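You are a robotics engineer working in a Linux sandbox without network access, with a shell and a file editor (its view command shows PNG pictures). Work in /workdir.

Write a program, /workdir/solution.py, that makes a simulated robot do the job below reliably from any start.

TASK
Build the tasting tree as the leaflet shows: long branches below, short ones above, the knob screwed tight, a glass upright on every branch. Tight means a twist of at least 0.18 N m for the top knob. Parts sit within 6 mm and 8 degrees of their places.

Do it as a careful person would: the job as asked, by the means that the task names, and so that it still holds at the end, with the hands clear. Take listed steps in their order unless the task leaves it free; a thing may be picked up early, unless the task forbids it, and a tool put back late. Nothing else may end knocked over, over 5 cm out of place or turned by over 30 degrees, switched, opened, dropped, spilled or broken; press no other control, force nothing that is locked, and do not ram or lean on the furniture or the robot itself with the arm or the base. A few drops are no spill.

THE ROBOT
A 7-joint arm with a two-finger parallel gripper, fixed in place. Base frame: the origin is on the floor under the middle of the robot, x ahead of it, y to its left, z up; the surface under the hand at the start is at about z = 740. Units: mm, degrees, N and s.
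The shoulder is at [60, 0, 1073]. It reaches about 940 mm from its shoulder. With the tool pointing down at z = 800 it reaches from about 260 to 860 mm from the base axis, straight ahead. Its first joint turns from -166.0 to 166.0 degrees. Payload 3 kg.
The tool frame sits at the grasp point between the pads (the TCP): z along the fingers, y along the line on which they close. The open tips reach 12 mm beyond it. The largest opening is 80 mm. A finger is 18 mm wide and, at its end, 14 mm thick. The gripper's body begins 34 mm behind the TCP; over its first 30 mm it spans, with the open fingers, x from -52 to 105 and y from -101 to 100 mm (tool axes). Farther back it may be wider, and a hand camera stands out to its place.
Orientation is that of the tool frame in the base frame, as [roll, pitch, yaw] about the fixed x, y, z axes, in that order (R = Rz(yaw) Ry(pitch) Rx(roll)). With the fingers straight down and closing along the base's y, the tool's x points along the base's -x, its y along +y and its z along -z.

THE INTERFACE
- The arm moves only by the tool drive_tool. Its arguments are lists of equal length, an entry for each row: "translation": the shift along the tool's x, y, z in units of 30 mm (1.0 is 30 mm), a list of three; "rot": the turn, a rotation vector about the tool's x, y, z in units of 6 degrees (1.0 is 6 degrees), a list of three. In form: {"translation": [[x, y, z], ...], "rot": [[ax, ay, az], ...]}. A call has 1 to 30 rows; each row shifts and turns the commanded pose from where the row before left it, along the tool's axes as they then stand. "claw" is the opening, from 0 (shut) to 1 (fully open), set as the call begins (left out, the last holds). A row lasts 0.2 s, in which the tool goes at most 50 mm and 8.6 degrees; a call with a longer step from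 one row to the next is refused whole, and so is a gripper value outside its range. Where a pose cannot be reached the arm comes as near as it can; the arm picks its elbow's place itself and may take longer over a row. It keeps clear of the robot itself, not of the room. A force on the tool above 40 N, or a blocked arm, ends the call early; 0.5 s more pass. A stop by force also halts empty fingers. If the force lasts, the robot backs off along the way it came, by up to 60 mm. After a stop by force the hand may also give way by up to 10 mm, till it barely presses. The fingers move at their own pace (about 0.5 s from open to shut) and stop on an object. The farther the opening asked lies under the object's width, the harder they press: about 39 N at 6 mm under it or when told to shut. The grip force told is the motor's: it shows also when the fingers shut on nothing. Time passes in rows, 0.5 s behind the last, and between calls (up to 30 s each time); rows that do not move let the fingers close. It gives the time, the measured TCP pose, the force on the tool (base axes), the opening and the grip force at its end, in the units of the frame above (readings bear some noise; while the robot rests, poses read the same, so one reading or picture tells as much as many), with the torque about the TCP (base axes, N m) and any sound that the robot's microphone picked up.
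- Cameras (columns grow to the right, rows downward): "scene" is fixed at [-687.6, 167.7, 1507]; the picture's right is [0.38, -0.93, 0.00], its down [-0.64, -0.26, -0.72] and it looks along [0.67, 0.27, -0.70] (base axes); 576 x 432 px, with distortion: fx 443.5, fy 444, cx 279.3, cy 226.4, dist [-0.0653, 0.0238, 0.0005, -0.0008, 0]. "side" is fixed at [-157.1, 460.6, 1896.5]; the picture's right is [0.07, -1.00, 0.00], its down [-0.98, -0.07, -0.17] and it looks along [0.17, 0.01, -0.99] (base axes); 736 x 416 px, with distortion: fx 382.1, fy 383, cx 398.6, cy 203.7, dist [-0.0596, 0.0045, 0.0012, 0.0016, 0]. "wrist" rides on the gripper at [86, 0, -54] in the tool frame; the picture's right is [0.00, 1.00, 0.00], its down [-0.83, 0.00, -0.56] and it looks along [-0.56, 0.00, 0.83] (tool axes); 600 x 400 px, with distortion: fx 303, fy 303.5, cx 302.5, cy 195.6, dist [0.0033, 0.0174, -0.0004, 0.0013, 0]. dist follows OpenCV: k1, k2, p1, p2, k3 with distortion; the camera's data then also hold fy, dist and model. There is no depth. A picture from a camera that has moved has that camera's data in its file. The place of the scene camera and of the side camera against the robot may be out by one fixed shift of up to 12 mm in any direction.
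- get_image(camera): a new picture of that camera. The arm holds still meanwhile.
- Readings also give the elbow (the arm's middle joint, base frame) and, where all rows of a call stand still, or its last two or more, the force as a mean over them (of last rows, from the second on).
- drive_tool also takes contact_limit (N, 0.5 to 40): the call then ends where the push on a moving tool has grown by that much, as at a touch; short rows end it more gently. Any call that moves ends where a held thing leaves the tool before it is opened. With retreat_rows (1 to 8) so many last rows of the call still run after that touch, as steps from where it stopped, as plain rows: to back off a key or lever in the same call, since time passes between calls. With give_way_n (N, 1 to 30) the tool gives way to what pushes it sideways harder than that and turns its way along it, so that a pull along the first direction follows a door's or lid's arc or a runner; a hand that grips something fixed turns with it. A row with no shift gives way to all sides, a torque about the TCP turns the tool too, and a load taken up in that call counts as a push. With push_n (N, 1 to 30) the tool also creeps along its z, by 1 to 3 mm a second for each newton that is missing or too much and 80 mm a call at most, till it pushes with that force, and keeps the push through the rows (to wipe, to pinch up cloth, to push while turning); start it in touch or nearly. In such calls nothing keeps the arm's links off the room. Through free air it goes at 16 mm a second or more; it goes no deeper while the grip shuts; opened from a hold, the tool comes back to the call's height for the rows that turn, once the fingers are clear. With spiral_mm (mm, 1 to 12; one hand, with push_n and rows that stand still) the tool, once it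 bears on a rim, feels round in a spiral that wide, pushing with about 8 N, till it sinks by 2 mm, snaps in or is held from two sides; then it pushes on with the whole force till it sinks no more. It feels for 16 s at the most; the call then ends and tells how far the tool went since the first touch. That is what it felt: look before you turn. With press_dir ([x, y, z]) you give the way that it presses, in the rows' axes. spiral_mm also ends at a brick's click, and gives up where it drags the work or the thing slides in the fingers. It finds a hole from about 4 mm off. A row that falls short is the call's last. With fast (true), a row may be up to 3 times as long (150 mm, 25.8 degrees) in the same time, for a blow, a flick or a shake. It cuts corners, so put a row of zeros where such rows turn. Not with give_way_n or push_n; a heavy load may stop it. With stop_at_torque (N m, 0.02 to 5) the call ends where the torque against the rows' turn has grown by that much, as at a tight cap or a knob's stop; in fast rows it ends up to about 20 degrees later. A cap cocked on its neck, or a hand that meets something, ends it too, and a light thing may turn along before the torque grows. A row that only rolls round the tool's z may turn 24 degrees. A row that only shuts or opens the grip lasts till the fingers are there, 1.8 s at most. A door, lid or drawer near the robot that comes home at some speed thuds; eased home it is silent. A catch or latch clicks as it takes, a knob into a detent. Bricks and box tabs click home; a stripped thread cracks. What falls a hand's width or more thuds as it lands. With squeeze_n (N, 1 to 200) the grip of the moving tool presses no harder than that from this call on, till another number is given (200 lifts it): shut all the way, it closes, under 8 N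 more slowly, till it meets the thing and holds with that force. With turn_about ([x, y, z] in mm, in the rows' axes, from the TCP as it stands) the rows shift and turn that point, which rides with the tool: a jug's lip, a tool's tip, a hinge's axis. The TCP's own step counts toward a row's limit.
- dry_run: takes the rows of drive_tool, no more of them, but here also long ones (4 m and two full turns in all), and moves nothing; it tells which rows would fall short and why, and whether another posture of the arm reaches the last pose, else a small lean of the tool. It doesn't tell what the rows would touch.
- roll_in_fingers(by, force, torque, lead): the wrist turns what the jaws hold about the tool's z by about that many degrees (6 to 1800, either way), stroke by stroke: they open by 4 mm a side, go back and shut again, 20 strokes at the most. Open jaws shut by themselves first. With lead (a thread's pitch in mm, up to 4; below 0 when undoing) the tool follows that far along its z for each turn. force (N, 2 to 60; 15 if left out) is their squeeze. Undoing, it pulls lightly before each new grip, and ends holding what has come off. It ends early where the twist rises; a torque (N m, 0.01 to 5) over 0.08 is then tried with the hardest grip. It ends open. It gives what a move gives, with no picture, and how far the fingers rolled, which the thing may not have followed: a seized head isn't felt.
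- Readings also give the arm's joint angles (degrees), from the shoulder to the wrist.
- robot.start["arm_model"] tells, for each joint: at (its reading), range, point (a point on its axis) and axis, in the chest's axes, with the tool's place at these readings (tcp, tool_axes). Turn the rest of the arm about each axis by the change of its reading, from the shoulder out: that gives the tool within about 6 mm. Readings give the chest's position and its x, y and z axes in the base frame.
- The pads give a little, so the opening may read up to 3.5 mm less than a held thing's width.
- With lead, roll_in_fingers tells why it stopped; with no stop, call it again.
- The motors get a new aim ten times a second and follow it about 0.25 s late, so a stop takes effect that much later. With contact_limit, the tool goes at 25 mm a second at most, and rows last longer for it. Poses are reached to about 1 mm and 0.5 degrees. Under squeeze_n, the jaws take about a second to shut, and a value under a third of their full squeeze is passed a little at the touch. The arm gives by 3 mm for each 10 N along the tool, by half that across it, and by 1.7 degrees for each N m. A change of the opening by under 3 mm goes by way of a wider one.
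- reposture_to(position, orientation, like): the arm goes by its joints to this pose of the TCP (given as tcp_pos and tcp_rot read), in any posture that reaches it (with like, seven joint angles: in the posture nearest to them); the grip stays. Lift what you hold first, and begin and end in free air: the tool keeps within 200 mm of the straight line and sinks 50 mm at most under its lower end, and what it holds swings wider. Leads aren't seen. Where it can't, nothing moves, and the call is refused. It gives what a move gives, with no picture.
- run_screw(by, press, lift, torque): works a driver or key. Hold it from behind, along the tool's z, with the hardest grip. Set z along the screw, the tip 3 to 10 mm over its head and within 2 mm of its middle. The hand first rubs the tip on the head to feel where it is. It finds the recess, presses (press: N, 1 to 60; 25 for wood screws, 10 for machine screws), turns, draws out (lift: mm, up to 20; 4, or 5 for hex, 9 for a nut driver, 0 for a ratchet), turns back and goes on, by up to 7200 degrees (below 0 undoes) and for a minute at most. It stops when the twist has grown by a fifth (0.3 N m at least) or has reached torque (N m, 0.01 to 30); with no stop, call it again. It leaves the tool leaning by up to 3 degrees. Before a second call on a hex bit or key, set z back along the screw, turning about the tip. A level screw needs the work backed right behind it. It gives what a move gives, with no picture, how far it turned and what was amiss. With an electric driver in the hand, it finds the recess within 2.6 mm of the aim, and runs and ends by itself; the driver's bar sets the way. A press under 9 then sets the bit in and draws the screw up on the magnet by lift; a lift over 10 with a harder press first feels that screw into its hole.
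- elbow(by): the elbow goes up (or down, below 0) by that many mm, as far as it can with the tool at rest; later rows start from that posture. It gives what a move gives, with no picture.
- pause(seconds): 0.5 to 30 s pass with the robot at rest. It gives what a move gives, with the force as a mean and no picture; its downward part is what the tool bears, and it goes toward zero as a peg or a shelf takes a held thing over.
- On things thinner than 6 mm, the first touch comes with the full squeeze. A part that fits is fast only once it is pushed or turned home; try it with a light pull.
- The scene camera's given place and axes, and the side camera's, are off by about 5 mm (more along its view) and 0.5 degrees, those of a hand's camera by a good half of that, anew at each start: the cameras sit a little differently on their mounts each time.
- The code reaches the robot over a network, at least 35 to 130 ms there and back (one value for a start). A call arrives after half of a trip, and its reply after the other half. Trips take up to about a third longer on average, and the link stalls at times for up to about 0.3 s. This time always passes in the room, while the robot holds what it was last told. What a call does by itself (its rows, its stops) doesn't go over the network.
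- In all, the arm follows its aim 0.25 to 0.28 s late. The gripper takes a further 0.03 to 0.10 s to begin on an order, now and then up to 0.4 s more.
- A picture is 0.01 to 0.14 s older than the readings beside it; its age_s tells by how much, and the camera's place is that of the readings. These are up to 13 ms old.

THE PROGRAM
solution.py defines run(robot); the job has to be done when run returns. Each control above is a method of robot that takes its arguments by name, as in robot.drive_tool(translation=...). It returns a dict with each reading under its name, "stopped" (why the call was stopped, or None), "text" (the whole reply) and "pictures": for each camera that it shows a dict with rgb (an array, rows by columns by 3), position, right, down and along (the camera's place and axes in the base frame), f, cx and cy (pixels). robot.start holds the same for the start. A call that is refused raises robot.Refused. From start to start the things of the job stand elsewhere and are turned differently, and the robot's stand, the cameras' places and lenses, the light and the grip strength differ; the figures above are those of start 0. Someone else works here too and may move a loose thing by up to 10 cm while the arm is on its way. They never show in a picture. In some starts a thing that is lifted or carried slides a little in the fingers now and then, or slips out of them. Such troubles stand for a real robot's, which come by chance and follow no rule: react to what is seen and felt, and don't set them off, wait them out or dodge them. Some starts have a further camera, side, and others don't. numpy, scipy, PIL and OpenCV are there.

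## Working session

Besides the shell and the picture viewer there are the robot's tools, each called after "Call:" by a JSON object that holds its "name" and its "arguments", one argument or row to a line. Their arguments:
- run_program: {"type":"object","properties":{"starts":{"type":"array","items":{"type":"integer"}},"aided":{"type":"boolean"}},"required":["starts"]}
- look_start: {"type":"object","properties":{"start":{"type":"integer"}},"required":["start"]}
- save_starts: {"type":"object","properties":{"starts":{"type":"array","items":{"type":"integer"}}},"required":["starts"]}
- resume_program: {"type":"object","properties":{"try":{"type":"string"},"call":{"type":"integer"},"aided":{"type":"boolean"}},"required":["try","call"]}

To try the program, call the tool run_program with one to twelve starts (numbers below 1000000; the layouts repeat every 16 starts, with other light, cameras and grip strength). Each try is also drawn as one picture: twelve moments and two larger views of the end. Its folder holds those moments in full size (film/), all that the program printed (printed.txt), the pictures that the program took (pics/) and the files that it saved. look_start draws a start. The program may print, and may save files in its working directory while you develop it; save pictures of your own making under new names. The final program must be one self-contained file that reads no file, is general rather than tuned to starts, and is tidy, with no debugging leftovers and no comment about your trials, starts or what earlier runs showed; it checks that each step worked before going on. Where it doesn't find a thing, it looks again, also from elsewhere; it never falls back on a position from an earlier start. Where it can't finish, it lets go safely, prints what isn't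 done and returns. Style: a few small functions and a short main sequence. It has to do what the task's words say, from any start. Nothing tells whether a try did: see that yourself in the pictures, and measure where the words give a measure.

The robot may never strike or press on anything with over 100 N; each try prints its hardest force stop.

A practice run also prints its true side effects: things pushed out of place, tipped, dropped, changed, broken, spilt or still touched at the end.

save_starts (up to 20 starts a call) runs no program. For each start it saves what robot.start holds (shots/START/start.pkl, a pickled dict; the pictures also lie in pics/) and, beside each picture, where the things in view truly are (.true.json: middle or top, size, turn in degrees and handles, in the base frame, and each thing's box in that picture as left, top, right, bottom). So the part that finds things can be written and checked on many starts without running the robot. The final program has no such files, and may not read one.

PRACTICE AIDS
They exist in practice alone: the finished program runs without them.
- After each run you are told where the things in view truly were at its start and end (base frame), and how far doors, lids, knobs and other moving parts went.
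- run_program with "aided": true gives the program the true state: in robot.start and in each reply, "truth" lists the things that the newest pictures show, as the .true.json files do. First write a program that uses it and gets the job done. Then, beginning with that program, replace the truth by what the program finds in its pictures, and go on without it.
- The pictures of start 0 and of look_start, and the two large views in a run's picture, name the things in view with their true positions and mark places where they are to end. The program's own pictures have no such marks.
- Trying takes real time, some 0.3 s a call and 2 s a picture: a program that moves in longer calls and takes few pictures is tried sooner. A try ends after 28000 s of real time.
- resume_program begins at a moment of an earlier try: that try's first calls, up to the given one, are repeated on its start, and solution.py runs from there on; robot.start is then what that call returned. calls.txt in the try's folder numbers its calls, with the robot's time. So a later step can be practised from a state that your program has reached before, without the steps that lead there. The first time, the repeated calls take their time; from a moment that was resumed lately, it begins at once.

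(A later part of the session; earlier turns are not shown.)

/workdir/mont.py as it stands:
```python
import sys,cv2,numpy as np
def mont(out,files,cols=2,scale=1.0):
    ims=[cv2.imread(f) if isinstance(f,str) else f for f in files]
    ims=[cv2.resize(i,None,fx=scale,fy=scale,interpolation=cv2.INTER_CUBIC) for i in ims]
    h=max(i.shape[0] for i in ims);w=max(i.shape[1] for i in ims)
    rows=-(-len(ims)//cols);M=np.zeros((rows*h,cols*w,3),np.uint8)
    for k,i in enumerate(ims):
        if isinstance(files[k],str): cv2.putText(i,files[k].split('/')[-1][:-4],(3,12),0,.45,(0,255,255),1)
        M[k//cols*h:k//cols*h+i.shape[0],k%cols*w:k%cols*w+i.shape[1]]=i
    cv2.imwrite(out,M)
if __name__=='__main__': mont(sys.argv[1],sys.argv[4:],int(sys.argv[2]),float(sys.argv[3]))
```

```bash
cd /workdir; cat src/e_cell.py src/f_choose.py src/g_steps.py
```

```text
# ---------------------------------------------------------------- the work place

FAMILIES = ["hub", "branch", "glass", "sleeve", "knob"]


class Cell:
    """The arm, and what is known of the things round it."""

    def __init__(self, robot):
        self.robot, self.arm = robot, Arm(robot)
        self.drift, self.mount = np.eye(4), np.eye(4)
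        self.steps = leaflet_steps()
        self.leaflet, self.tree, self.loose, self.table = None, None, [], None
        self.held, self.grip, self.origin = None, None, None

    def places(self, filled):
        return [place for step in self.steps for place in step if (place.pose is not None) == filled]

    def besides(self, *parts):
        return [part for part in [self.leaflet, self.tree, self.held] + self.loose if part and part not in parts]

    def fill(self, place, pose):
        place.pose = pose
        self.tree.shape = tree_shape([(place.kind, place.pose) for place in self.places(True)])

    def look(self):
        view = View(self.robot.get_image(camera="wrist")["pictures"]["wrist"], self.arm.pose, self.arm.opening)
        view.camera = self.drift @ view.stated @ self.mount
        if self.held:
            self.held.pose = view.hand @ inverse(self.grip)
        return view

    def refit(self, part, views, span=6.0, step=1.0, play=ON_TABLE):
        """Takes a standing part's pose from pictures, if they show it near where it was."""
        trial, others = part.copy(), self.besides(part)
        scan(trial, views, others, mesh(span, step), yaws([0] if part.kind in ROUND else [0, -4, 4]))
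        fit(trial, views, others, play)
        trace("refit", part, trial, views, others)
        if support(trial, views, others)[0] < SEEN:
            return False
        part.pose = trial.pose
        return True

    # ------------------------------------------------------------ moving about

    def level(self):
        """The height of the hand at which it, and what it holds, pass over the tree."""
        top = self.tree.cloud[:, 2].max() if self.tree else TABLE_Z + 250
        return top + 25 + (self.grip[2, 3] if self.held else 15)

    def way_to(self, goal, step):
        """Up, across where the leaflet lets the hand pass, and down."""
        start = self.arm.aim
        room = self.leaflet and Room([self.leaflet], 80)
        for level in max(start[2, 3], goal[2, 3], self.level()) + np.arange(0, 160, 20):
            over, above = (raised(pose, level - pose[2, 3]) for pose in (start, goal))
            across = glide(over, above, step, wrist_turn(goal) - self.arm.wrist)
            if not room or all(room.gap(hand) > 10 and (
                    not self.held or room.gap_round(self.held.kind, hand @ inverse(self.grip)) > 10) for hand in across):
                break
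        up, down = (glide(a, b, 30.0) if distance(a, b) > 2 else [] for a, b in ((start, over), (above, goal)))
        return up + across + down

    def travel(self, goal, **options):
        """Goes to a pose over the top of things; tells whether the hand got there."""
        if not self.arm.follow(self.way_to(goal, 38.0 if self.held else 45.0), **options):
            raise Trouble("a move was stopped: %s" % self.arm.reply["stopped"])
        return distance(self.arm.pose, goal) < 8 and np.linalg.norm(turn_of(inverse(goal) @ self.arm.pose)) < 3

    # ------------------------------------------------------------ looking about

    def overview(self, radius, turn, lean):
        """Pictures from high above, along the table as far as it is seen to go."""
        fixed = [View(picture) for name, picture in self.robot.start["pictures"].items() if name != "wrist"]
        angles, views = list(np.arange(-40.0, 111, 25)), []
        while True:
            top = table_top(fixed + views, 25.0)[:, :2] - SHOULDER
            spans = bearing(top[np.hypot(*top.T) < 750].T)
            over = [angle for angle in angles if spans.min() + 5 < angle < spans.max() - 5]
            if not over:
                return views
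            now = azimuth(self.arm.pose)
            angle = min(over if views else (over[0], over[-1]), key=lambda angle: abs(angle - now))
            angles.remove(angle)
            point = apply(shift(*SHOULDER, rz=angle), [radius, 0, TABLE_Z + 445])
            self.travel(hand_at(point, angle + turn, lean), claw=1.0)
            views.append(self.look())

    def calibrate(self):
        """Finds how the camera sits on the hand, from pictures of the foot from four sides."""
        views, foot = [], self.tree.copy()
        for heading, lean in ((170, 0), (90, -25), (0, 0), (-80, -25)):
            self.travel(looking_at(foot.at + [0, 0, LOWER_HUB_TOP], azimuth(foot.pose) + heading, lean, 250))
            views.append(self.look())
        equations = np.vstack([np.hstack([np.eye(3), -view.hand[:3, :3]]) for view in views] + [np.eye(6)[2:3]])
        offsets = np.concatenate([view.hand[:3, 3] - view.stated[:3, 3] for view in views] + [[0]])
        drift = shift(*np.linalg.lstsq(equations, offsets, rcond=None)[0][:3])
        for view in views:
            view.camera = drift @ view.stated
        scan(foot, views, [], mesh(9, 1.5), yaws([0]))
        fit(foot, views, play=(5, 5, 3, 0, 0, 5), reaches=(8, 6, 4, 3, 2, 1.5, 1.5), mount_play=(3, 3, 5, .5, .5, .5))
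        trace("calibrate", self.tree, foot, views, [])
        if min(support(foot, [view])[0] for view in views) < 0.55:
            raise Trouble("the foot did not stay in its place")
        self.drift, self.mount = drift, inverse(drift @ views[0].stated) @ views[0].camera
        self.tree.pose = foot.pose

    def survey(self):
        """Finds the leaflet, the tree and the loose parts, from other sides too if some are missing."""
        views, wanted = [], collections.Counter(place.kind for place in self.places(False))
        for radius, turn, lean in ((495, 0, -17), (600, 60, -25), (420, 170, -34)):
            views += self.overview(radius, turn, lean)
            self.table, grid = table_top(views, 20.0), table_top(views, 3.0)
            self.leaflet, self.loose = find_leaflet(views), []
            if not self.places(True):
                self.tree = (find_parts(["foot"], views, grid, [self.leaflet]) or [None])[0]
            elif not self.refit(self.tree, views) and not self.refit(self.tree, views[-4:], 120, 3.0):
                continue
            if self.tree is None:
                continue
            if not self.places(True):
                self.calibrate()
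                for view in views:
                    view.camera = self.drift @ view.stated @ self.mount
            grid[:, 2] = self.table[:, 2] = self.tree.at[2]
            self.loose = find_parts(FAMILIES, views, grid, self.besides())
            if not wanted - collections.Counter(part.kind for part in self.loose):
                return
        if self.tree is None:
            raise Trouble("the foot was not found")
# ---------------------------------------------------------------- choosing how to move a part

class Plan(NamedTuple):
    grip: np.ndarray   # the hand in the part's frame
    pick: np.ndarray   # the part's pose, in the like turn that goes with the grip
    index: int         # of the seat
    turn: np.ndarray   # of the part on that seat


def ranked(room, kind, poses, grip):
    """Costs, indices and turns of the poses at which a part can be held in a grip, the best first."""
    options = [(room.cost(pose @ turn @ grip), index, turn)
               for index, pose in enumerate(poses) for turn in yaws(HANDLING[kind].turns)]
    return sorted((option for option in options if option[0] < np.inf), key=lambda option: option[0])


def mounting_grips(kind):
    """On the tree a branch needs the camera outside, and the knob needs an upright hand."""
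    return [grip for grip in HANDLING[kind].grips
            if not (kind in DISH_AT and grip[0, 0] < 0 or kind == "knob" and grip[2, 2] > -0.999)]


def make_plan(cell, part, seats, grips, loose):
    """The easiest way to bring a part to one of some seats that avoids the loose parts given."""
    room, options = Room([cell.leaflet, cell.tree] + loose, HANDLING[part.kind].opening), []
    taken = [bool(loose) and Room(loose, 0).gap_round(part.kind, seat) < 5 for seat in seats]
    for rank, grip in enumerate(grips):
        picks = ranked(room, part.kind, [part.pose], grip)
        puts = picks and [put for put in ranked(room, part.kind, seats, grip) if not taken[put[1]]]
        if puts:
            options.append((picks[0][0] + puts[0][0] + 3 * rank / len(grips), grip, picks, puts))
        if len(options) > 2 and min(option[0] for option in options) < 4:
            break
    for _, grip, picks, puts in sorted(options, key=lambda option: option[0])[:5]:
        for _, _, turn in picks[::2][:3]:
            hand = part.pose @ turn @ grip
            fetch = [backed(hand, HOVER), hand, raised(hand, 100)]
            if cell.arm.can_pass(fetch):
                for _, index, seated in puts[:4]:
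                    goal = seats[index] @ seated @ grip
                    if cell.arm.can_pass([fetch[-1], raised(goal, 100), goal, backed(goal, HOVER)]):
                        return Plan(grip, part.pose @ turn, index, seated)
                break
    return None


def blockers(part, plan, seat, loose):
    """The loose parts that are in the way of a plan."""
    rooms = [(other, Room([other], HANDLING[part.kind].opening)) for other in loose]
    return [other for other, room in rooms if room.gap_round(part.kind, seat) < 5
            or room.cost(plan.pick @ plan.grip) + room.cost(seat @ plan.turn @ plan.grip) == np.inf]


def crowded_out(cell, part):
    """Whether the growing tree would come too near a loose part, or leave no way to grip it."""
    places = [place for step in cell.steps for place in step]
    before = itertools.takewhile(lambda place: place.kind != part.kind, places)
    whole, then = (Part("foot", cell.tree.pose, tree_shape([(place.kind, place.seat) for place in some]))
                   for some in (places, before))
    if Room([whole], 0).gap_round(part.kind, part.pose) < 6:
        return True
    room = Room([cell.leaflet, then], HANDLING[part.kind].opening)
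    return not any(room.cost(part.pose @ turn @ grip) < 35
                   for grip in mounting_grips(part.kind) for turn in yaws(HANDLING[part.kind].turns))


def free_seats(cell, part):
    """Poses on a roomy spot of the table, from which the part is easy to fetch."""
    spots = cell.table[:, :2]
    hull = ConvexHull(spots).equations
    inside = -(spots @ hull[:, :2].T + hull[:, 2]).max(1)
    radius, angle = np.hypot(*(spots - SHOULDER).T), bearing((spots - SHOULDER).T)
    room = KDTree(np.vstack([other.cloud[:, :2] for other in cell.besides(part)])).query(spots)[0]
    merit = np.minimum(room, 120) - 0.05 * np.hypot(*(spots - part.at[:2]).T)
    merit -= np.maximum(270 - np.hypot(*(spots - cell.tree.at[:2]).T), 0)
    merit[(inside < 75) | (radius < 370) | (radius > 740) | (angle > 118)] = -np.inf
    best = merit.argmax()
    if part.kind not in DISH_AT:
        return [shift(*cell.table[best])]
    middle = shift(-0.6 * DISH_AT[part.kind])
    return [shift(*cell.table[best], rz=angle[best] + turn) @ middle for turn in range(120, 361, 30)]
# ---------------------------------------------------------------- handling parts

SEARCH = [(0, 0), (0, 0)] + [(r * np.cos(a), r * np.sin(a)) for r, count in ((1.2, 4), (2.2, 6))
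                             for a in np.arange(count) * 2 * np.pi / count]


def check_hold(cell):
    if abs(cell.arm.opening - HANDLING[cell.held.kind].width) > 4.5:
        raise Trouble("the %s is not between the fingers" % cell.held.kind)


def check_grip(cell, view):
    """Takes the held part's pose in the fingers from a picture."""
    check_hold(cell)
    part, play = cell.held.copy(), (3, 0.5, 3, 0.5, 4, 0.5)
    fit(part, [view], play=play, reaches=(8, 6, 4, 3, 2))
    trace("inhand", cell.held, part, [view], [])
    if support(part, [view])[0] < SEEN:
        raise Trouble("the %s has slid in the fingers" % part.kind)
    cell.held.pose, cell.grip = part.pose, inverse(part.pose) @ view.hand


def align(arm, goal):
    """Steps up to a pose till the hand stands there well."""
    for _ in range(3):
        if not arm.move(goal, 4.0, still=2, contact_limit=6):
            raise Trouble("the hand met something")
        if np.linalg.norm((arm.pose - goal)[:2, 3]) < 0.9:
            return


def pick(cell, part, plan):
    arm, way = cell.arm, HANDLING[part.kind]
    part.pose = plan.pick
    if not cell.travel(backed(part.pose @ plan.grip, HOVER), claw=way.opening / 80):
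        raise Trouble("the %s is out of reach" % part.kind)
    if not cell.refit(part, [cell.look()]):
        raise Trouble("the %s is not where it was" % part.kind)
    goal = part.pose @ plan.grip
    if not arm.follow(glide(arm.aim, backed(goal, 35), 5.0, ease=False)
                      + glide(backed(goal, 35), goal, 5.0, ease=False) + [goal], contact_limit=4):
        raise Trouble("the hand met something on its way to the %s" % part.kind)
    arm.rest(5, claw=0.0, squeeze_n=way.squeeze)
    tell(cell, "shut", goal)
    cell.loose.remove(part)
    cell.held, cell.grip, cell.origin = part, inverse(part.pose) @ arm.pose, goal
    cell.grip[:3, 3] -= cell.grip[:3, 1] * (cell.grip[:3, 1] @ (cell.grip - plan.grip)[:3, 3])
    check_hold(cell)
    if not arm.move(raised(arm.aim, 20), 5.0):
        raise Trouble("the %s did not come up" % part.kind)
    check_hold(cell)


def release(cell):
    """Opens the fingers, backs off, and gives the part that was held."""
    arm, part = cell.arm, cell.held
    part.pose = arm.pose @ inverse(cell.grip)
    arm.rest(4, claw=HANDLING[part.kind].opening / 80)
    cell.held = None
    cell.loose.append(part)
    arm.follow(glide(arm.aim, backed(arm.aim, 20), 5.0, ease=False)
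               + glide(backed(arm.aim, 20), backed(arm.aim, HOVER), 15.0))
    return part


def set_down(cell, goal):
    """Stands the held part on the table, where the hand's pose for that is about known."""
    arm = cell.arm
    cell.travel(raised(goal, 85))
    if arm.move(raised(goal, 8), 5.0, contact_limit=4):
        arm.move(raised(goal, -8), 1.5, contact_limit=3)
    tell(cell, "set down", goal)
    return release(cell)


def park(cell, part):
    """Moves a loose part to a free spot of the table."""
    seats = free_seats(cell, part)
    plan = make_plan(cell, part, seats, HANDLING[part.kind].grips, [p for p in cell.loose if p is not part])
    if plan is None:
        return False
    print("moving a %s aside" % part.kind)
    pick(cell, part, plan)
    seat = seats[plan.index] @ plan.turn
    set_down(cell, seat @ cell.grip)
    part.pose = seat
    if not cell.refit(part, [cell.look()]):
        raise Trouble("the %s did not stay where it was put" % part.kind)
    return True


def look_at_tree(cell, hand):
    """From beside the pose, where the held part hides little, checks the grip and the tree's place."""
    room = Room([cell.leaflet], 80)
    high = raised(hand, cell.level() - hand[2, 3])
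    sides = [high @ shift(y=side) for side in (-125, 125)]
    cell.travel(min(sides, key=lambda side: room.cost(side) + distance(side, cell.arm.aim) / 100))
    view = cell.look()
    check_grip(cell, view)
    if not cell.refit(cell.tree, [view], 3.0, play=(0.2, 0.2, 0, 0, 0, 0.2)):
        raise Trouble("the tree is not where it was")


def lower(cell, seat):
    """Brings the held part down on its seat, trying beside it where it meets an edge."""
    arm, kind = cell.arm, cell.held.kind
    entry = HANDLING[kind].entry
    stop = {"sleeve": 10.0, "knob": entry}.get(kind, 0.0)
    cell.travel(raised(seat @ cell.grip, max(cell.level() - (seat @ cell.grip)[2, 3], entry + 8)))
    for offset in SEARCH:
        if not arm.move(raised(seat @ cell.grip, entry + 7), 5.0, contact_limit=5):
            raise Trouble("the %s met something over the tree" % kind)
        view = cell.look()
        check_grip(cell, view)
        score, count = support(cell.tree, [view], cell.besides(cell.tree))
        print(f"  tree {score:.2f}/{count}")
        if count > 30 and score < 0.15:
            raise Trouble("the tree is not where it was")
        goal = shift(*offset) @ seat @ cell.grip
        align(arm, raised(goal, entry + 4))
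        tell(cell, "aligned", raised(goal, entry + 4))
        depth = stop if kind == "sleeve" else -3.0
        free = arm.move(raised(goal, depth), 3.0 if kind == "sleeve" else 1.5, still=3,
                        contact_limit=3 if kind == "glass" else 7)
        height = arm.pose[2, 3] - goal[2, 3]
        tell(cell, "pushed", goal)
        if free and kind != "sleeve" and arm.force[2] < 1.5:
            raise Trouble("the %s found no seat" % kind)
        if height < stop + 2.5:
            return
    raise Trouble("the %s would not go in" % kind)


def tighten(cell):
    raise SystemExit


def mount(cell, part, place, plan):
    pick(cell, part, plan)
    look_at_tree(cell, cell.tree.pose @ place.seat @ plan.turn @ cell.grip)
    seat = cell.tree.pose @ place.seat @ plan.turn
    lower(cell, seat)
    if part.kind == "knob":
        save(cell, "knob")
        tighten(cell)
    release(cell)
    part.pose = seat
    if not cell.refit(part, [cell.look()], 3.0, play=(1, 1, 1, 0.3, 1, 1)) or distance(part.pose, seat) > 4:
        raise Trouble("the %s does not sit in its place" % part.kind)
    cell.loose.remove(part)
    cell.fill(place, inverse(cell.tree.pose) @ part.pose @ inverse(plan.turn))


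def advance(cell):
    """Puts the next part on the tree, or else clears the way for it."""
    places = next(filter(None, ([place for place in step if place.pose is None] for step in cell.steps)))
    kind, seats = places[0].kind, [cell.tree.pose @ place.seat for place in places]
    parts = sorted((part for part in cell.loose if part.kind == kind), key=lambda p: distance(p.pose, cell.tree.pose))
    for part in parts:
        plan = make_plan(cell, part, seats, mounting_grips(kind), [p for p in cell.loose if p is not part])
        if plan:
            return mount(cell, part, places[plan.index], plan)
    for part in parts:
        plan = make_plan(cell, part, seats, mounting_grips(kind), [])
        others = [p for p in cell.loose if p is not part]
        if any(park(cell, p) for p in (blockers(part, plan, seats[plan.index], others) if plan else [part])):
            return
    raise Trouble("found no way to bring a %s to the tree" % kind)


def recover(cell):
    """Puts back what is still in the hand, and looks at everything afresh."""
    if cell.held and cell.arm.opening > 3:
        set_down(cell, cell.origin)
    cell.held = None
    cell.survey()
    for part in list(cell.loose):
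        if crowded_out(cell, part):
            park(cell, part)
```

```bash
cd /workdir; grep -nE "TROUBLE|inhand|CK|park|left the" runs/012_start1/printed.txt | cut -c1-200 | tail -70; ls start0 start0/pics; cat lib.py
```

```text
8:CK p0 call 31 t 72.3
11:TROUBLE the long branch is not where it was
14:CK p0 call 54 t 127.5
18:  inhand long branch #6 [-2.37  0.05  0.23 -1.02  1.29  0.1 ] 0.64/181
20:  inhand long branch #8 [-0.15 -0.09  0.31 -0.3  -0.01  0.23] 0.61/181
25:CK p1 call 73 t 181.6
29:  inhand long branch #11 [ 0.19  0.17 -0.41  0.25 -0.01  0.35] 0.68/177
31:  inhand long branch #13 [-0.12  0.3   0.33 -0.17 -0.11 -0.26] 0.70/177
36:CK p2 call 90 t 218.7
40:  inhand long branch #16 [ 0.01 -0.14 -0.19 -0.09  0.15  0.36] 0.72/181
42:  inhand long branch #18 [ 0.35 -0.48  0.52  0.11  0.09  0.51] 0.70/181
46:  inhand long branch #19 [-0.1  -0.07  1.44 -0.02  1.07 -0.3 ] 0.71/180
50:  inhand long branch #20 [-0.4  -0.34  0.48  0.11  0.6   0.57] 0.71/179
54:  inhand long branch #21 [-0.53  0.41  0.36 -0.48  1.09 -0.4 ] 0.71/177
58:  inhand long branch #22 [-0.58  0.22  1.08 -0.04  1.51  0.03] 0.71/175
62:  inhand long branch #23 [-0.34  0.13  1.26 -0.01  1.6  -0.09] 0.72/175
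67:CK p3 call 132 t 285.4
71:  inhand long branch #26 [-0.11 -0.22 -0.18  0.21 -0.01  0.4 ] 0.72/181
73:  inhand long branch #28 [-0.04  0.36 -0.01  0.08 -0.05 -0.09] 0.73/183
77:  inhand long branch #29 [-0.03 -0.06  0.02 -0.01  0.38 -0.06] 0.73/182
81:  inhand long branch #30 [-0.24 -0.03  0.13  0.    0.27  0.13] 0.71/180
85:  inhand long branch #31 [-0.09  0.02  0.59  0.04  0.42 -0.12] 0.72/182
89:  inhand long branch #32 [-0.28 -0.02  0.6  -0.21  0.6  -0.07] 0.72/182
93:  inhand long branch #33 [-0.15 -0.16  1.93 -0.15  1.52  0.23] 0.72/179
97:  inhand long branch #34 [-0.44  0.08  1.45 -0.03  1.23 -0.03] 0.70/177
101:  inhand long branch #35 [-0.37  0.06  1.2   0.01  1.56 -0.01] 0.71/176
105:  inhand long branch #36 [-0.53  0.09  1.61  0.04  1.5  -0.24] 0.73/175
109:  inhand long branch #37 [-0.4  -0.02  0.78  0.19  1.24  0.07] 0.75/174
114:CK p4 call 189 t 372.0
121:CK p4 call 204 t 411.8
128:CK p4 call 217 t 442.6
135:CK p4 call 230 t 472.1
142:CK p4 call 243 t 502.2
149:CK p4 call 256 t 533.3
156:CK p4 call 269 t 564.5
163:CK p4 call 282 t 596.0
170:CK p4 call 295 t 626.5
177:CK p4 call 308 t 659.3
184:CK p4 call 321 t 692.5
191:CK p4 call 334 t 725.5
198:CK p4 call 347 t 758.5
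205:CK p4 call 360 t 791.8
212:CK p4 call 373 t 825.0
219:CK p4 call 386 t 858.0
226:CK p4 call 399 t 891.5
233:CK p4 call 412 t 925.0
240:CK p4 call 425 t 957.3
247:CK p4 call 438 t 990.1
254:CK p4 call 451 t 1023.0
261:CK p4 call 464 t 1053.3
268:CK p4 call 477 t 1085.4
275:CK p4 call 490 t 1117.8
282:CK p4 call 503 t 1149.8
289:CK p4 call 516 t 1181.8
294:TROUBLE a move was stopped: stopped in row 17: the held thing left the tool; the commanded pose is now the measured one
start0:
pics

start0/pics:
000_scene.json
000_scene.png
000_side.json
000_side.png
000_wrist.json
000_wrist.png
"dev: loads the sources as one module"
import glob as _g
for _f in sorted(_g.glob('/workdir/src/[a-y]_*.py')): exec(compile(open(_f).read(),_f,'exec'))
np.set_printoptions(precision=2,suppress=True,linewidth=170)
import devlog,json,pickle
from mont import mont
def pose_of(r):
    p=shift(*r['tcp_pos']);p[:3,:3]=Rotation.from_euler('xyz',r['tcp_rot'],degrees=True).as_matrix();return p
def views_of(d,mount=np.eye(4),drift=(0,0,0)):
    L=devlog.load(d);V=[];last=None
    for i,(n,k,r) in enumerate(L):
        if not isinstance(r,dict): continue
        if 'tcp_pos' in r: last=r
        if 'wrist' in (r.get('pictures') or {}):
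            v=View(r['pictures']['wrist'],pose_of(last),last['gripper_width']);v.camera=shift(*drift)@v.stated@mount;v.call=i;v.truth=r.get('truth');V.append(v)
    return V,L
NAMES={'tree foot':'foot','trunk sleeve':'sleeve','upper hub':'hub','tasting glass':'glass'}
def truth_part(t):
    k=NAMES.get(t['name'],t['name']);c=t['centre'];p=shift(c[0],c[1],c[2]-t['size'][2]/2,rz=t['yaw'])
    if 'branch' in k: p=p@shift(-(t['size'][0]/2-3.7))
    return Part(k,p)
def draw(view,parts,Z=1,others=None,crop=False,size=400):
    im=(255*(view.lens['rgb'][:,:,::-1]/255.)**.7).astype(np.uint8);uv=[view.outline(p,parts if others is None else others)[1] for p in parts];uv=np.vstack(uv+[np.zeros((0,2))])
    if crop and len(uv):
        lo,hi=uv.min(0),uv.max(0);Z=size/((hi-lo).max()+24);m=(lo+hi)/2;A=np.array([[Z,0,size/2-Z*m[0]],[0,Z,size/2-Z*m[1]]]);sz=(size,size)
    elif crop: return np.zeros((size,size,3),np.uint8)
    else: A=np.array([[Z,0,0],[0,Z,0.]]);sz=(int(im.shape[1]*Z),int(im.shape[0]*Z))
    im=cv2.warpAffine(im,A,sz,flags=cv2.INTER_CUBIC)
    for u in uv: cv2.circle(im,tuple(np.round((A@np.r_[u,1])*16).astype(int).tolist()),12 if Z>1.2 else 6,(255,0,255),-1,cv2.LINE_AA,4)
    return im
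def survey_dir(s): return f'/workdir/runs/00{7 if s<8 else 8}_start{s}'
```

```bash
cd /workdir; sed -n 38,135p runs/012_start1/printed.txt | cut -c1-170; tail -12 runs/012_start1/printed.txt | cut -c1-250; cat devlog.py showlog.py shots.sh
```

```text
  refit long branch #15 [-4.83  2.12  0.    0.    0.   -0.99] 0.78/225
shut t 231.0 F [-0.11  0.13 -0.01] T [0.01, 0.02, 0.01] w 7.7 31.2 [-0.05 -0.75  0.11 -0.01  0.3  -0.08]  
  inhand long branch #16 [ 0.01 -0.14 -0.19 -0.09  0.15  0.36] 0.72/181
  refit foot #17 [-0.12 -0.07  0.    0.    0.   -0.01] 0.70/765
  inhand long branch #18 [ 0.35 -0.48  0.52  0.11  0.09  0.51] 0.70/181
  tree 0.56/227
aligned t 251.2 F [ 0.29 -0.04 -0.34] T [-0.02, -0.01, 0.02] w 7.7 31.0 [-0.08 -0.08  0.17 -0.17 -0.04  0.05]  
pushed t 253.2 F [ 0.5 -1.5  0.8] T [-0.03, 0.0, -0.05] w 7.7 31.1 [ -2.67  -0.36 -17.45  -0.27  -0.04   0.05] stopped in row 7: the force on the tool changed by as much 
  inhand long branch #19 [-0.1  -0.07  1.44 -0.02  1.07 -0.3 ] 0.71/180
  tree 0.58/228
aligned t 257.9 F [-0.13  0.19 -0.69] T [-0.02, -0.02, 0.03] w 7.7 30.4 [-0.37 -0.4  -0.92 -0.14 -0.01 -0.14]  
pushed t 259.8 F [ 0.   0.1 -1. ] T [-0.02, 0.0, -0.01] w 7.7 30.3 [ -1.88  -0.08 -19.39  -0.14  -0.01  -0.14] stopped in row 6: the force on the tool changed by as much 
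  inhand long branch #20 [-0.4  -0.34  0.48  0.11  0.6   0.57] 0.71/179
  tree 0.55/235
aligned t 262.2 F [ 0.07 -0.01 -0.34] T [0.0, 0.0, 0.02] w 7.7 30.8 [ 0.07 -0.06 -0.3  -0.09  0.1   0.18]  
pushed t 264.3 F [-0.1 -0.3 -1. ] T [-0.01, -0.02, 0.04] w 7.7 31.0 [ -2.65  -0.66 -17.49  -0.1   -0.3    0.08] stopped in row 7: the force on the tool changed by as much
  inhand long branch #21 [-0.53  0.41  0.36 -0.48  1.09 -0.4 ] 0.71/177
  tree 0.59/240
aligned t 267.8 F [-0.24  0.04 -0.66] T [0.02, 0.0, 0.01] w 7.7 31.5 [-0.67 -0.41 -0.41  0.01  0.31  0.13]  
pushed t 269.8 F [ 0.2 -0.5 -0.1] T [0.0, 0.0, 0.01] w 7.7 31.1 [ -2.76  -0.41 -17.58  -0.12  -0.19  -0.06] stopped in row 7: the force on the tool changed by as much as 
  inhand long branch #22 [-0.58  0.22  1.08 -0.04  1.51  0.03] 0.71/175
  tree 0.58/234
aligned t 272.1 F [ 0.04  0.02 -0.53] T [0.03, 0.0, 0.0] w 7.7 30.5 [ 0.81  0.02 -0.06  0.23  0.09 -0.09]  
pushed t 274.2 F [ 0.  -0.9 -0.5] T [0.03, 0.01, -0.03] w 7.7 30.7 [ -1.82  -0.58 -17.49   0.13   0.1   -0.09] stopped in row 8: the force on the tool changed by as much 
  inhand long branch #23 [-0.34  0.13  1.26 -0.01  1.6  -0.09] 0.72/175
  tree 0.57/224
aligned t 276.6 F [-0.27 -0.06 -0.6 ] T [-0.04, 0.0, 0.02] w 7.7 31.2 [ 0.21  0.17 -0.43 -0.09 -0.1   0.  ]  
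pushed t 281.1 F [-0.6  0.1  1.1] T [-0.06, 0.03, 0.02] w 7.7 31.2 [ 0.58 -0.02 -0.25 -0.08 -0.2   0.1 ] stopped in row 19: the force on the tool changed by as much as wa
  refit long branch #24 [-0.85 -0.64  0.92 -0.06  1.09  0.08] 0.74/243
CK p3 call 132 t 285.4
real 360
  refit long branch #25 [ 2.28 -1.15  0.    0.    0.    2.91] 0.84/260
shut t 298.1 F [-0.06  0.16  0.17] T [-0.02, 0.01, -0.05] w 7.5 31.4 [-0.85 -0.04 -0.05  0.1  -0.   -0.01]  
  inhand long branch #26 [-0.11 -0.22 -0.18  0.21 -0.01  0.4 ] 0.72/181
  refit foot #27 [-0.77 -0.84  0.    0.    0.   -0.24] 0.73/761
  inhand long branch #28 [-0.04  0.36 -0.01  0.08 -0.05 -0.09] 0.73/183
  tree 0.62/401
aligned t 319.1 F [ 0.16 -0.01 -0.69] T [-0.02, 0.02, -0.02] w 7.5 30.9 [ 0.69 -0.06 -0.49  0.03  0.07  0.24]  
pushed t 321.4 F [-0.2 -0.4  0. ] T [-0.01, -0.02, 0.01] w 7.5 30.6 [ -1.96   0.56 -16.78  -0.12  -0.43  -0.06] stopped in row 8: the force on the tool changed by as much
  inhand long branch #29 [-0.03 -0.06  0.02 -0.01  0.38 -0.06] 0.73/182
  tree 0.58/403
aligned t 324.9 F [ 0.11  0.48 -0.75] T [0.01, 0.02, -0.01] w 7.5 30.8 [ 0.06  0.67  0.3  -0.04  0.09 -0.09]  
pushed t 327.1 F [-0.1 -1.9  1.2] T [-0.02, -0.04, -0.07] w 7.5 30.5 [ -2.75   1.09 -17.28  -0.02   0.09   0.  ] stopped in row 8: the force on the tool changed by as muc
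  inhand long branch #30 [-0.24 -0.03  0.13  0.    0.27  0.13] 0.71/180
  tree 0.60/407
aligned t 329.6 F [-0.51 -0.44 -0.52] T [-0.01, -0.01, 0.01] w 7.5 30.9 [-0.28  0.12 -0.27  0.03 -0.18  0.27]  
pushed t 331.6 F [-1.5 -0.2  0.3] T [-0.02, -0.03, -0.01] w 7.5 31.6 [ -2.17   0.57 -17.29   0.01  -0.18   0.17] stopped in row 7: the force on the tool changed by as muc
  inhand long branch #31 [-0.09  0.02  0.59  0.04  0.42 -0.12] 0.72/182
  tree 0.65/405
aligned t 334.0 F [-0.15 -0.02 -0.64] T [-0.02, -0.03, -0.01] w 7.5 31.2 [-0.18 -0.11 -0.35 -0.1  -0.   -0.11]  
pushed t 336.1 F [ 0.8  0.5 -0.1] T [-0.03, -0.03, -0.04] w 7.5 30.8 [ -3.03   0.42 -17.11  -0.08  -0.    -0.01] stopped in row 8: the force on the tool changed by as muc
  inhand long branch #32 [-0.28 -0.02  0.6  -0.21  0.6  -0.07] 0.72/182
  tree 0.63/407
aligned t 338.5 F [-0.26  0.03 -0.25] T [0.01, 0.01, 0.0] w 7.5 30.8 [-0.36  0.22 -0.56  0.09  0.09 -0.11]  
pushed t 340.8 F [ 2.2 -0.6  0.1] T [-0.04, -0.04, 0.06] w 7.5 31.6 [ -2.12   0.4  -16.27   0.13  -0.51   0.19] stopped in row 8: the force on the tool changed by as much
  inhand long branch #33 [-0.15 -0.16  1.93 -0.15  1.52  0.23] 0.72/179
  tree 0.60/408
aligned t 344.4 F [ 0.08  0.05 -0.42] T [0.01, -0.02, 0.03] w 7.5 31.0 [-0.73 -0.15 -0.08  0.04  0.27 -0.12]  
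pushed t 346.6 F [ 0.2  0.1 -0.1] T [0.01, -0.03, 0.01] w 7.5 31.2 [ -1.98   0.61 -18.16  -0.18  -0.13  -0.22] stopped in row 8: the force on the tool changed by as much 
  inhand long branch #34 [-0.44  0.08  1.45 -0.03  1.23 -0.03] 0.70/177
  tree 0.59/394
aligned t 349.1 F [ 0.24  0.1  -0.17] T [-0.02, 0.01, -0.02] w 7.5 30.9 [ 0.    0.44 -0.07 -0.    0.04 -0.18]  
pushed t 351.2 F [ 0.   0.7 -0.5] T [0.04, -0.01, 0.0] w 7.5 31.4 [ -3.03  -0.48 -19.26  -0.     0.14  -0.18] stopped in row 7: the force on the tool changed by as much a
  inhand long branch #35 [-0.37  0.06  1.2   0.01  1.56 -0.01] 0.71/176
  tree 0.61/392
aligned t 354.8 F [-0.14 -0.1  -0.38] T [-0.01, -0.03, -0.02] w 7.5 31.5 [ 0.14  0.51 -0.49  0.   -0.02 -0.27]  
pushed t 356.6 F [0.  0.5 0. ] T [0.0, 0.02, -0.05] w 7.5 31.2 [ -1.15   0.55 -18.85   0.1   -0.02  -0.27] stopped in row 6: the force on the tool changed by as much as w
  inhand long branch #36 [-0.53  0.09  1.61  0.04  1.5  -0.24] 0.73/175
  tree 0.63/394
aligned t 359.2 F [-0.15  0.2  -0.51] T [0.0, -0.02, -0.03] w 7.5 30.9 [-0.37  0.34 -0.03 -0.15 -0.22 -0.04]  
pushed t 361.2 F [ 0.1 -0.6 -1.1] T [0.02, -0.03, 0.0] w 7.5 30.8 [  0.26   0.87 -18.88  -0.15  -0.52  -0.04] stopped in row 7: the force on the tool changed by as much a
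  inhand long branch #37 [-0.4  -0.02  0.78  0.19  1.24  0.07] 0.75/174
  tree 0.59/391
aligned t 363.8 F [ 0.03 -0.11 -0.55] T [0.02, 0.02, 0.0] w 7.5 31.0 [-0.2  -0.04 -0.77  0.13  0.04 -0.11]  
pushed t 367.7 F [3.8 1.7 0.9] T [0.02, -0.13, 0.11] w 7.5 31.2 [-1.08  0.27 -1.95  0.13  0.24 -0.11] stopped in row 17: the force on the tool changed by as much as was a
  refit long branch #38 [ 0.59  0.33  0.5  -0.05  0.7  -0.2 ] 0.75/216
CK p4 call 189 t 372.0
real 529
moving a sleeve aside
  refit sleeve #39 [ 0.89 -0.61  0.    0.    0.   -0.  ] 0.63/105
shut t 392.5 F [-0.04  0.12  0.37] T [0.01, 0.02, 0.04] w 22.6 30.9 [-0.1  -1.14  0.9   0.1   0.2   0.2 ]  
set down t 407.5 F [ 0.8 -0.2  0. ] T [0.02, -0.02, 0.01] w 22.1 29.4 [ 1.2 -0.   0.1  0.2  0.2 -0.1] stopped in row 8: the force on the tool changed by as much as was as
  refit sleeve #40 [-2.61 -1.27  0.    0.    0.    0.  ] 0.70/105
CK p4 call 204 t 411.8
real 594
moving a sleeve aside
  refit sleeve #41 [0.22 0.16 0.   0.   0.   0.  ] 0.69/105
shut t 426.8 F [ 0.14 -0.23  0.25] T [0.03, 0.0, 0.01] w 21.8 31.1 [-0.19 -0.2  -0.7  -0.2   0.   -0.  ]  
set down t 437.9 F [ 0.5 -0.3  0.7] T [0.03, -0.03, 0.01] w 21.8 31.1 [ 0.79 -1.2  -0.   -0.   -0.    0.1 ] stopped in row 7: the force on the tool changed by as much as 
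  refit sleeve #42 [-0.76 -1.4   0.    0.    0.    0.  ] 0.69/105
CK p4 call 217 t 442.6
real 641
moving a sleeve aside
  refit sleeve #43 [ 0.14 -0.41  0.    0.    0.    0.  ] 0.70/105
shut t 456.6 F [-0.13  0.04  0.11] T [0.0, -0.02, -0.01] w 22.0 31.4 [-1.42  1.41 -0.7   0.1  -0.1   0.1 ]  
set down t 467.8 F [ 0.1 -0.1  0.6] T [-0.04, -0.02, -0.01] w 22.0 31.9 [-0.69 -0.9   0.31 -0.1   0.   -0.  ] stopped in row 7: the force on the tool changed by as much a
  refit sleeve #44 [ 0.6  -1.86  0.    0.    0.    0.  ] 0.70/105
CK p4 call 230 t 472.1
real 1800
moving a sleeve aside
  refit sleeve #87 [0.17 0.05 0.   0.   0.   0.  ] 0.69/105
shut t 1166.4 F [-0.11 -0.05  0.05] T [0.02, -0.04, -0.02] w 22.0 31.6 [ 0.1  -0.34 -0.5  -0.2  -0.3   0.4 ]  
set down t 1177.5 F [-0.2 -0.1  0.5] T [0.0, 0.02, 0.0] w 22.0 31.5 [ 0.29  0.41 -2.8  -0.   -0.    0.  ] stopped in row 6: the force on the tool changed by as much as was asked; the commanded pose now lies on the row's line, as far along as the tool
  refit sleeve #88 [-0.76  0.18  0.    0.    0.    0.  ] 0.68/105
CK p4 call 516 t 1181.8
real 1858
moving a sleeve aside
  refit sleeve #89 [0.2  0.05 0.   0.   0.   0.  ] 0.69/105
shut t 1198.2 F [0.23 0.07 0.13] T [-0.02, -0.03, -0.01] w 21.7 31.2 [-0.36  0.37 -0.5   0.1   0.1  -0.1 ]  
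TROUBLE a move was stopped: stopped in row 17: the held thing left the tool; the commanded pose is now the measured one
"""Development only: records every call of a run so that it can be replayed offline."""
import pickle,time
class Rec:
    def __init__(s,robot):
        s._r=robot;s.start=robot.start;s.Refused=robot.Refused;s._f=open('log.pkl','wb');pickle.dump(('start',{},robot.start),s._f);s.n=0
    def __getattr__(s,name):
        def call(**kw):
            try: r=getattr(s._r,name)(**kw)
            except s.Refused as e:
                pickle.dump((name,kw,e.args),s._f);s._f.flush();raise
            s.n+=1;pickle.dump((name,kw,r),s._f);s._f.flush();return r
        return call
def load(d):
    out=[]
    with open(d+'/log.pkl','rb') as f:
        while True:
            try: out.append(pickle.load(f))
            except EOFError: return out
class End(BaseException): pass
class Replay:
    class Refused(Exception): pass
    def __init__(s,d):
        s.log=load(d);s.start=s.log[0][2];s.n=0
    def __getattr__(s,name):
        def call(**kw):
            s.n+=1
            if s.n>=len(s.log): raise End('log over')
            n,k,r=s.log[s.n]
            if n!=name: raise End(f'diverged at {s.n}: {name} instead of {n}')
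            if isinstance(r,tuple): raise s.Refused(*r)
            return r
        return call
import sys,devlog,cv2,glob
from mont import mont
def pics(d):
    L=devlog.load(d);out=[]
    for i,(n,k,r) in enumerate(L):
        if isinstance(r,dict):
            for cam,p in (r.get('pictures') or {}).items(): out.append((i,cam,p))
    return out
if __name__=='__main__':
    d=sys.argv[1];P=[p for p in pics(d) if p[1]=='wrist']
    sel=eval(sys.argv[2]) if len(sys.argv)>2 else range(len(P))
    ims=[]
    for j in sel:
        i,c,p=P[j];im=p['rgb'][:,:,::-1].copy();cv2.putText(im,f'{j} call{i}',(3,14),0,.5,(0,255,255),1);ims.append(im)
    mont('v/a.png',ims,int(sys.argv[3]) if len(sys.argv)>3 else 3,float(sys.argv[4]) if len(sys.argv)>4 else 1)
    print(len(P))
#!/bin/bash
d=${D:-$(ls -d /workdir/runs/* | tail -1)}; cd /workdir; python mont.py v/a.png ${C:-3} ${S:-1} $(ls $d/shot*.jpg | sed -n "${1:-1,12}p")
```

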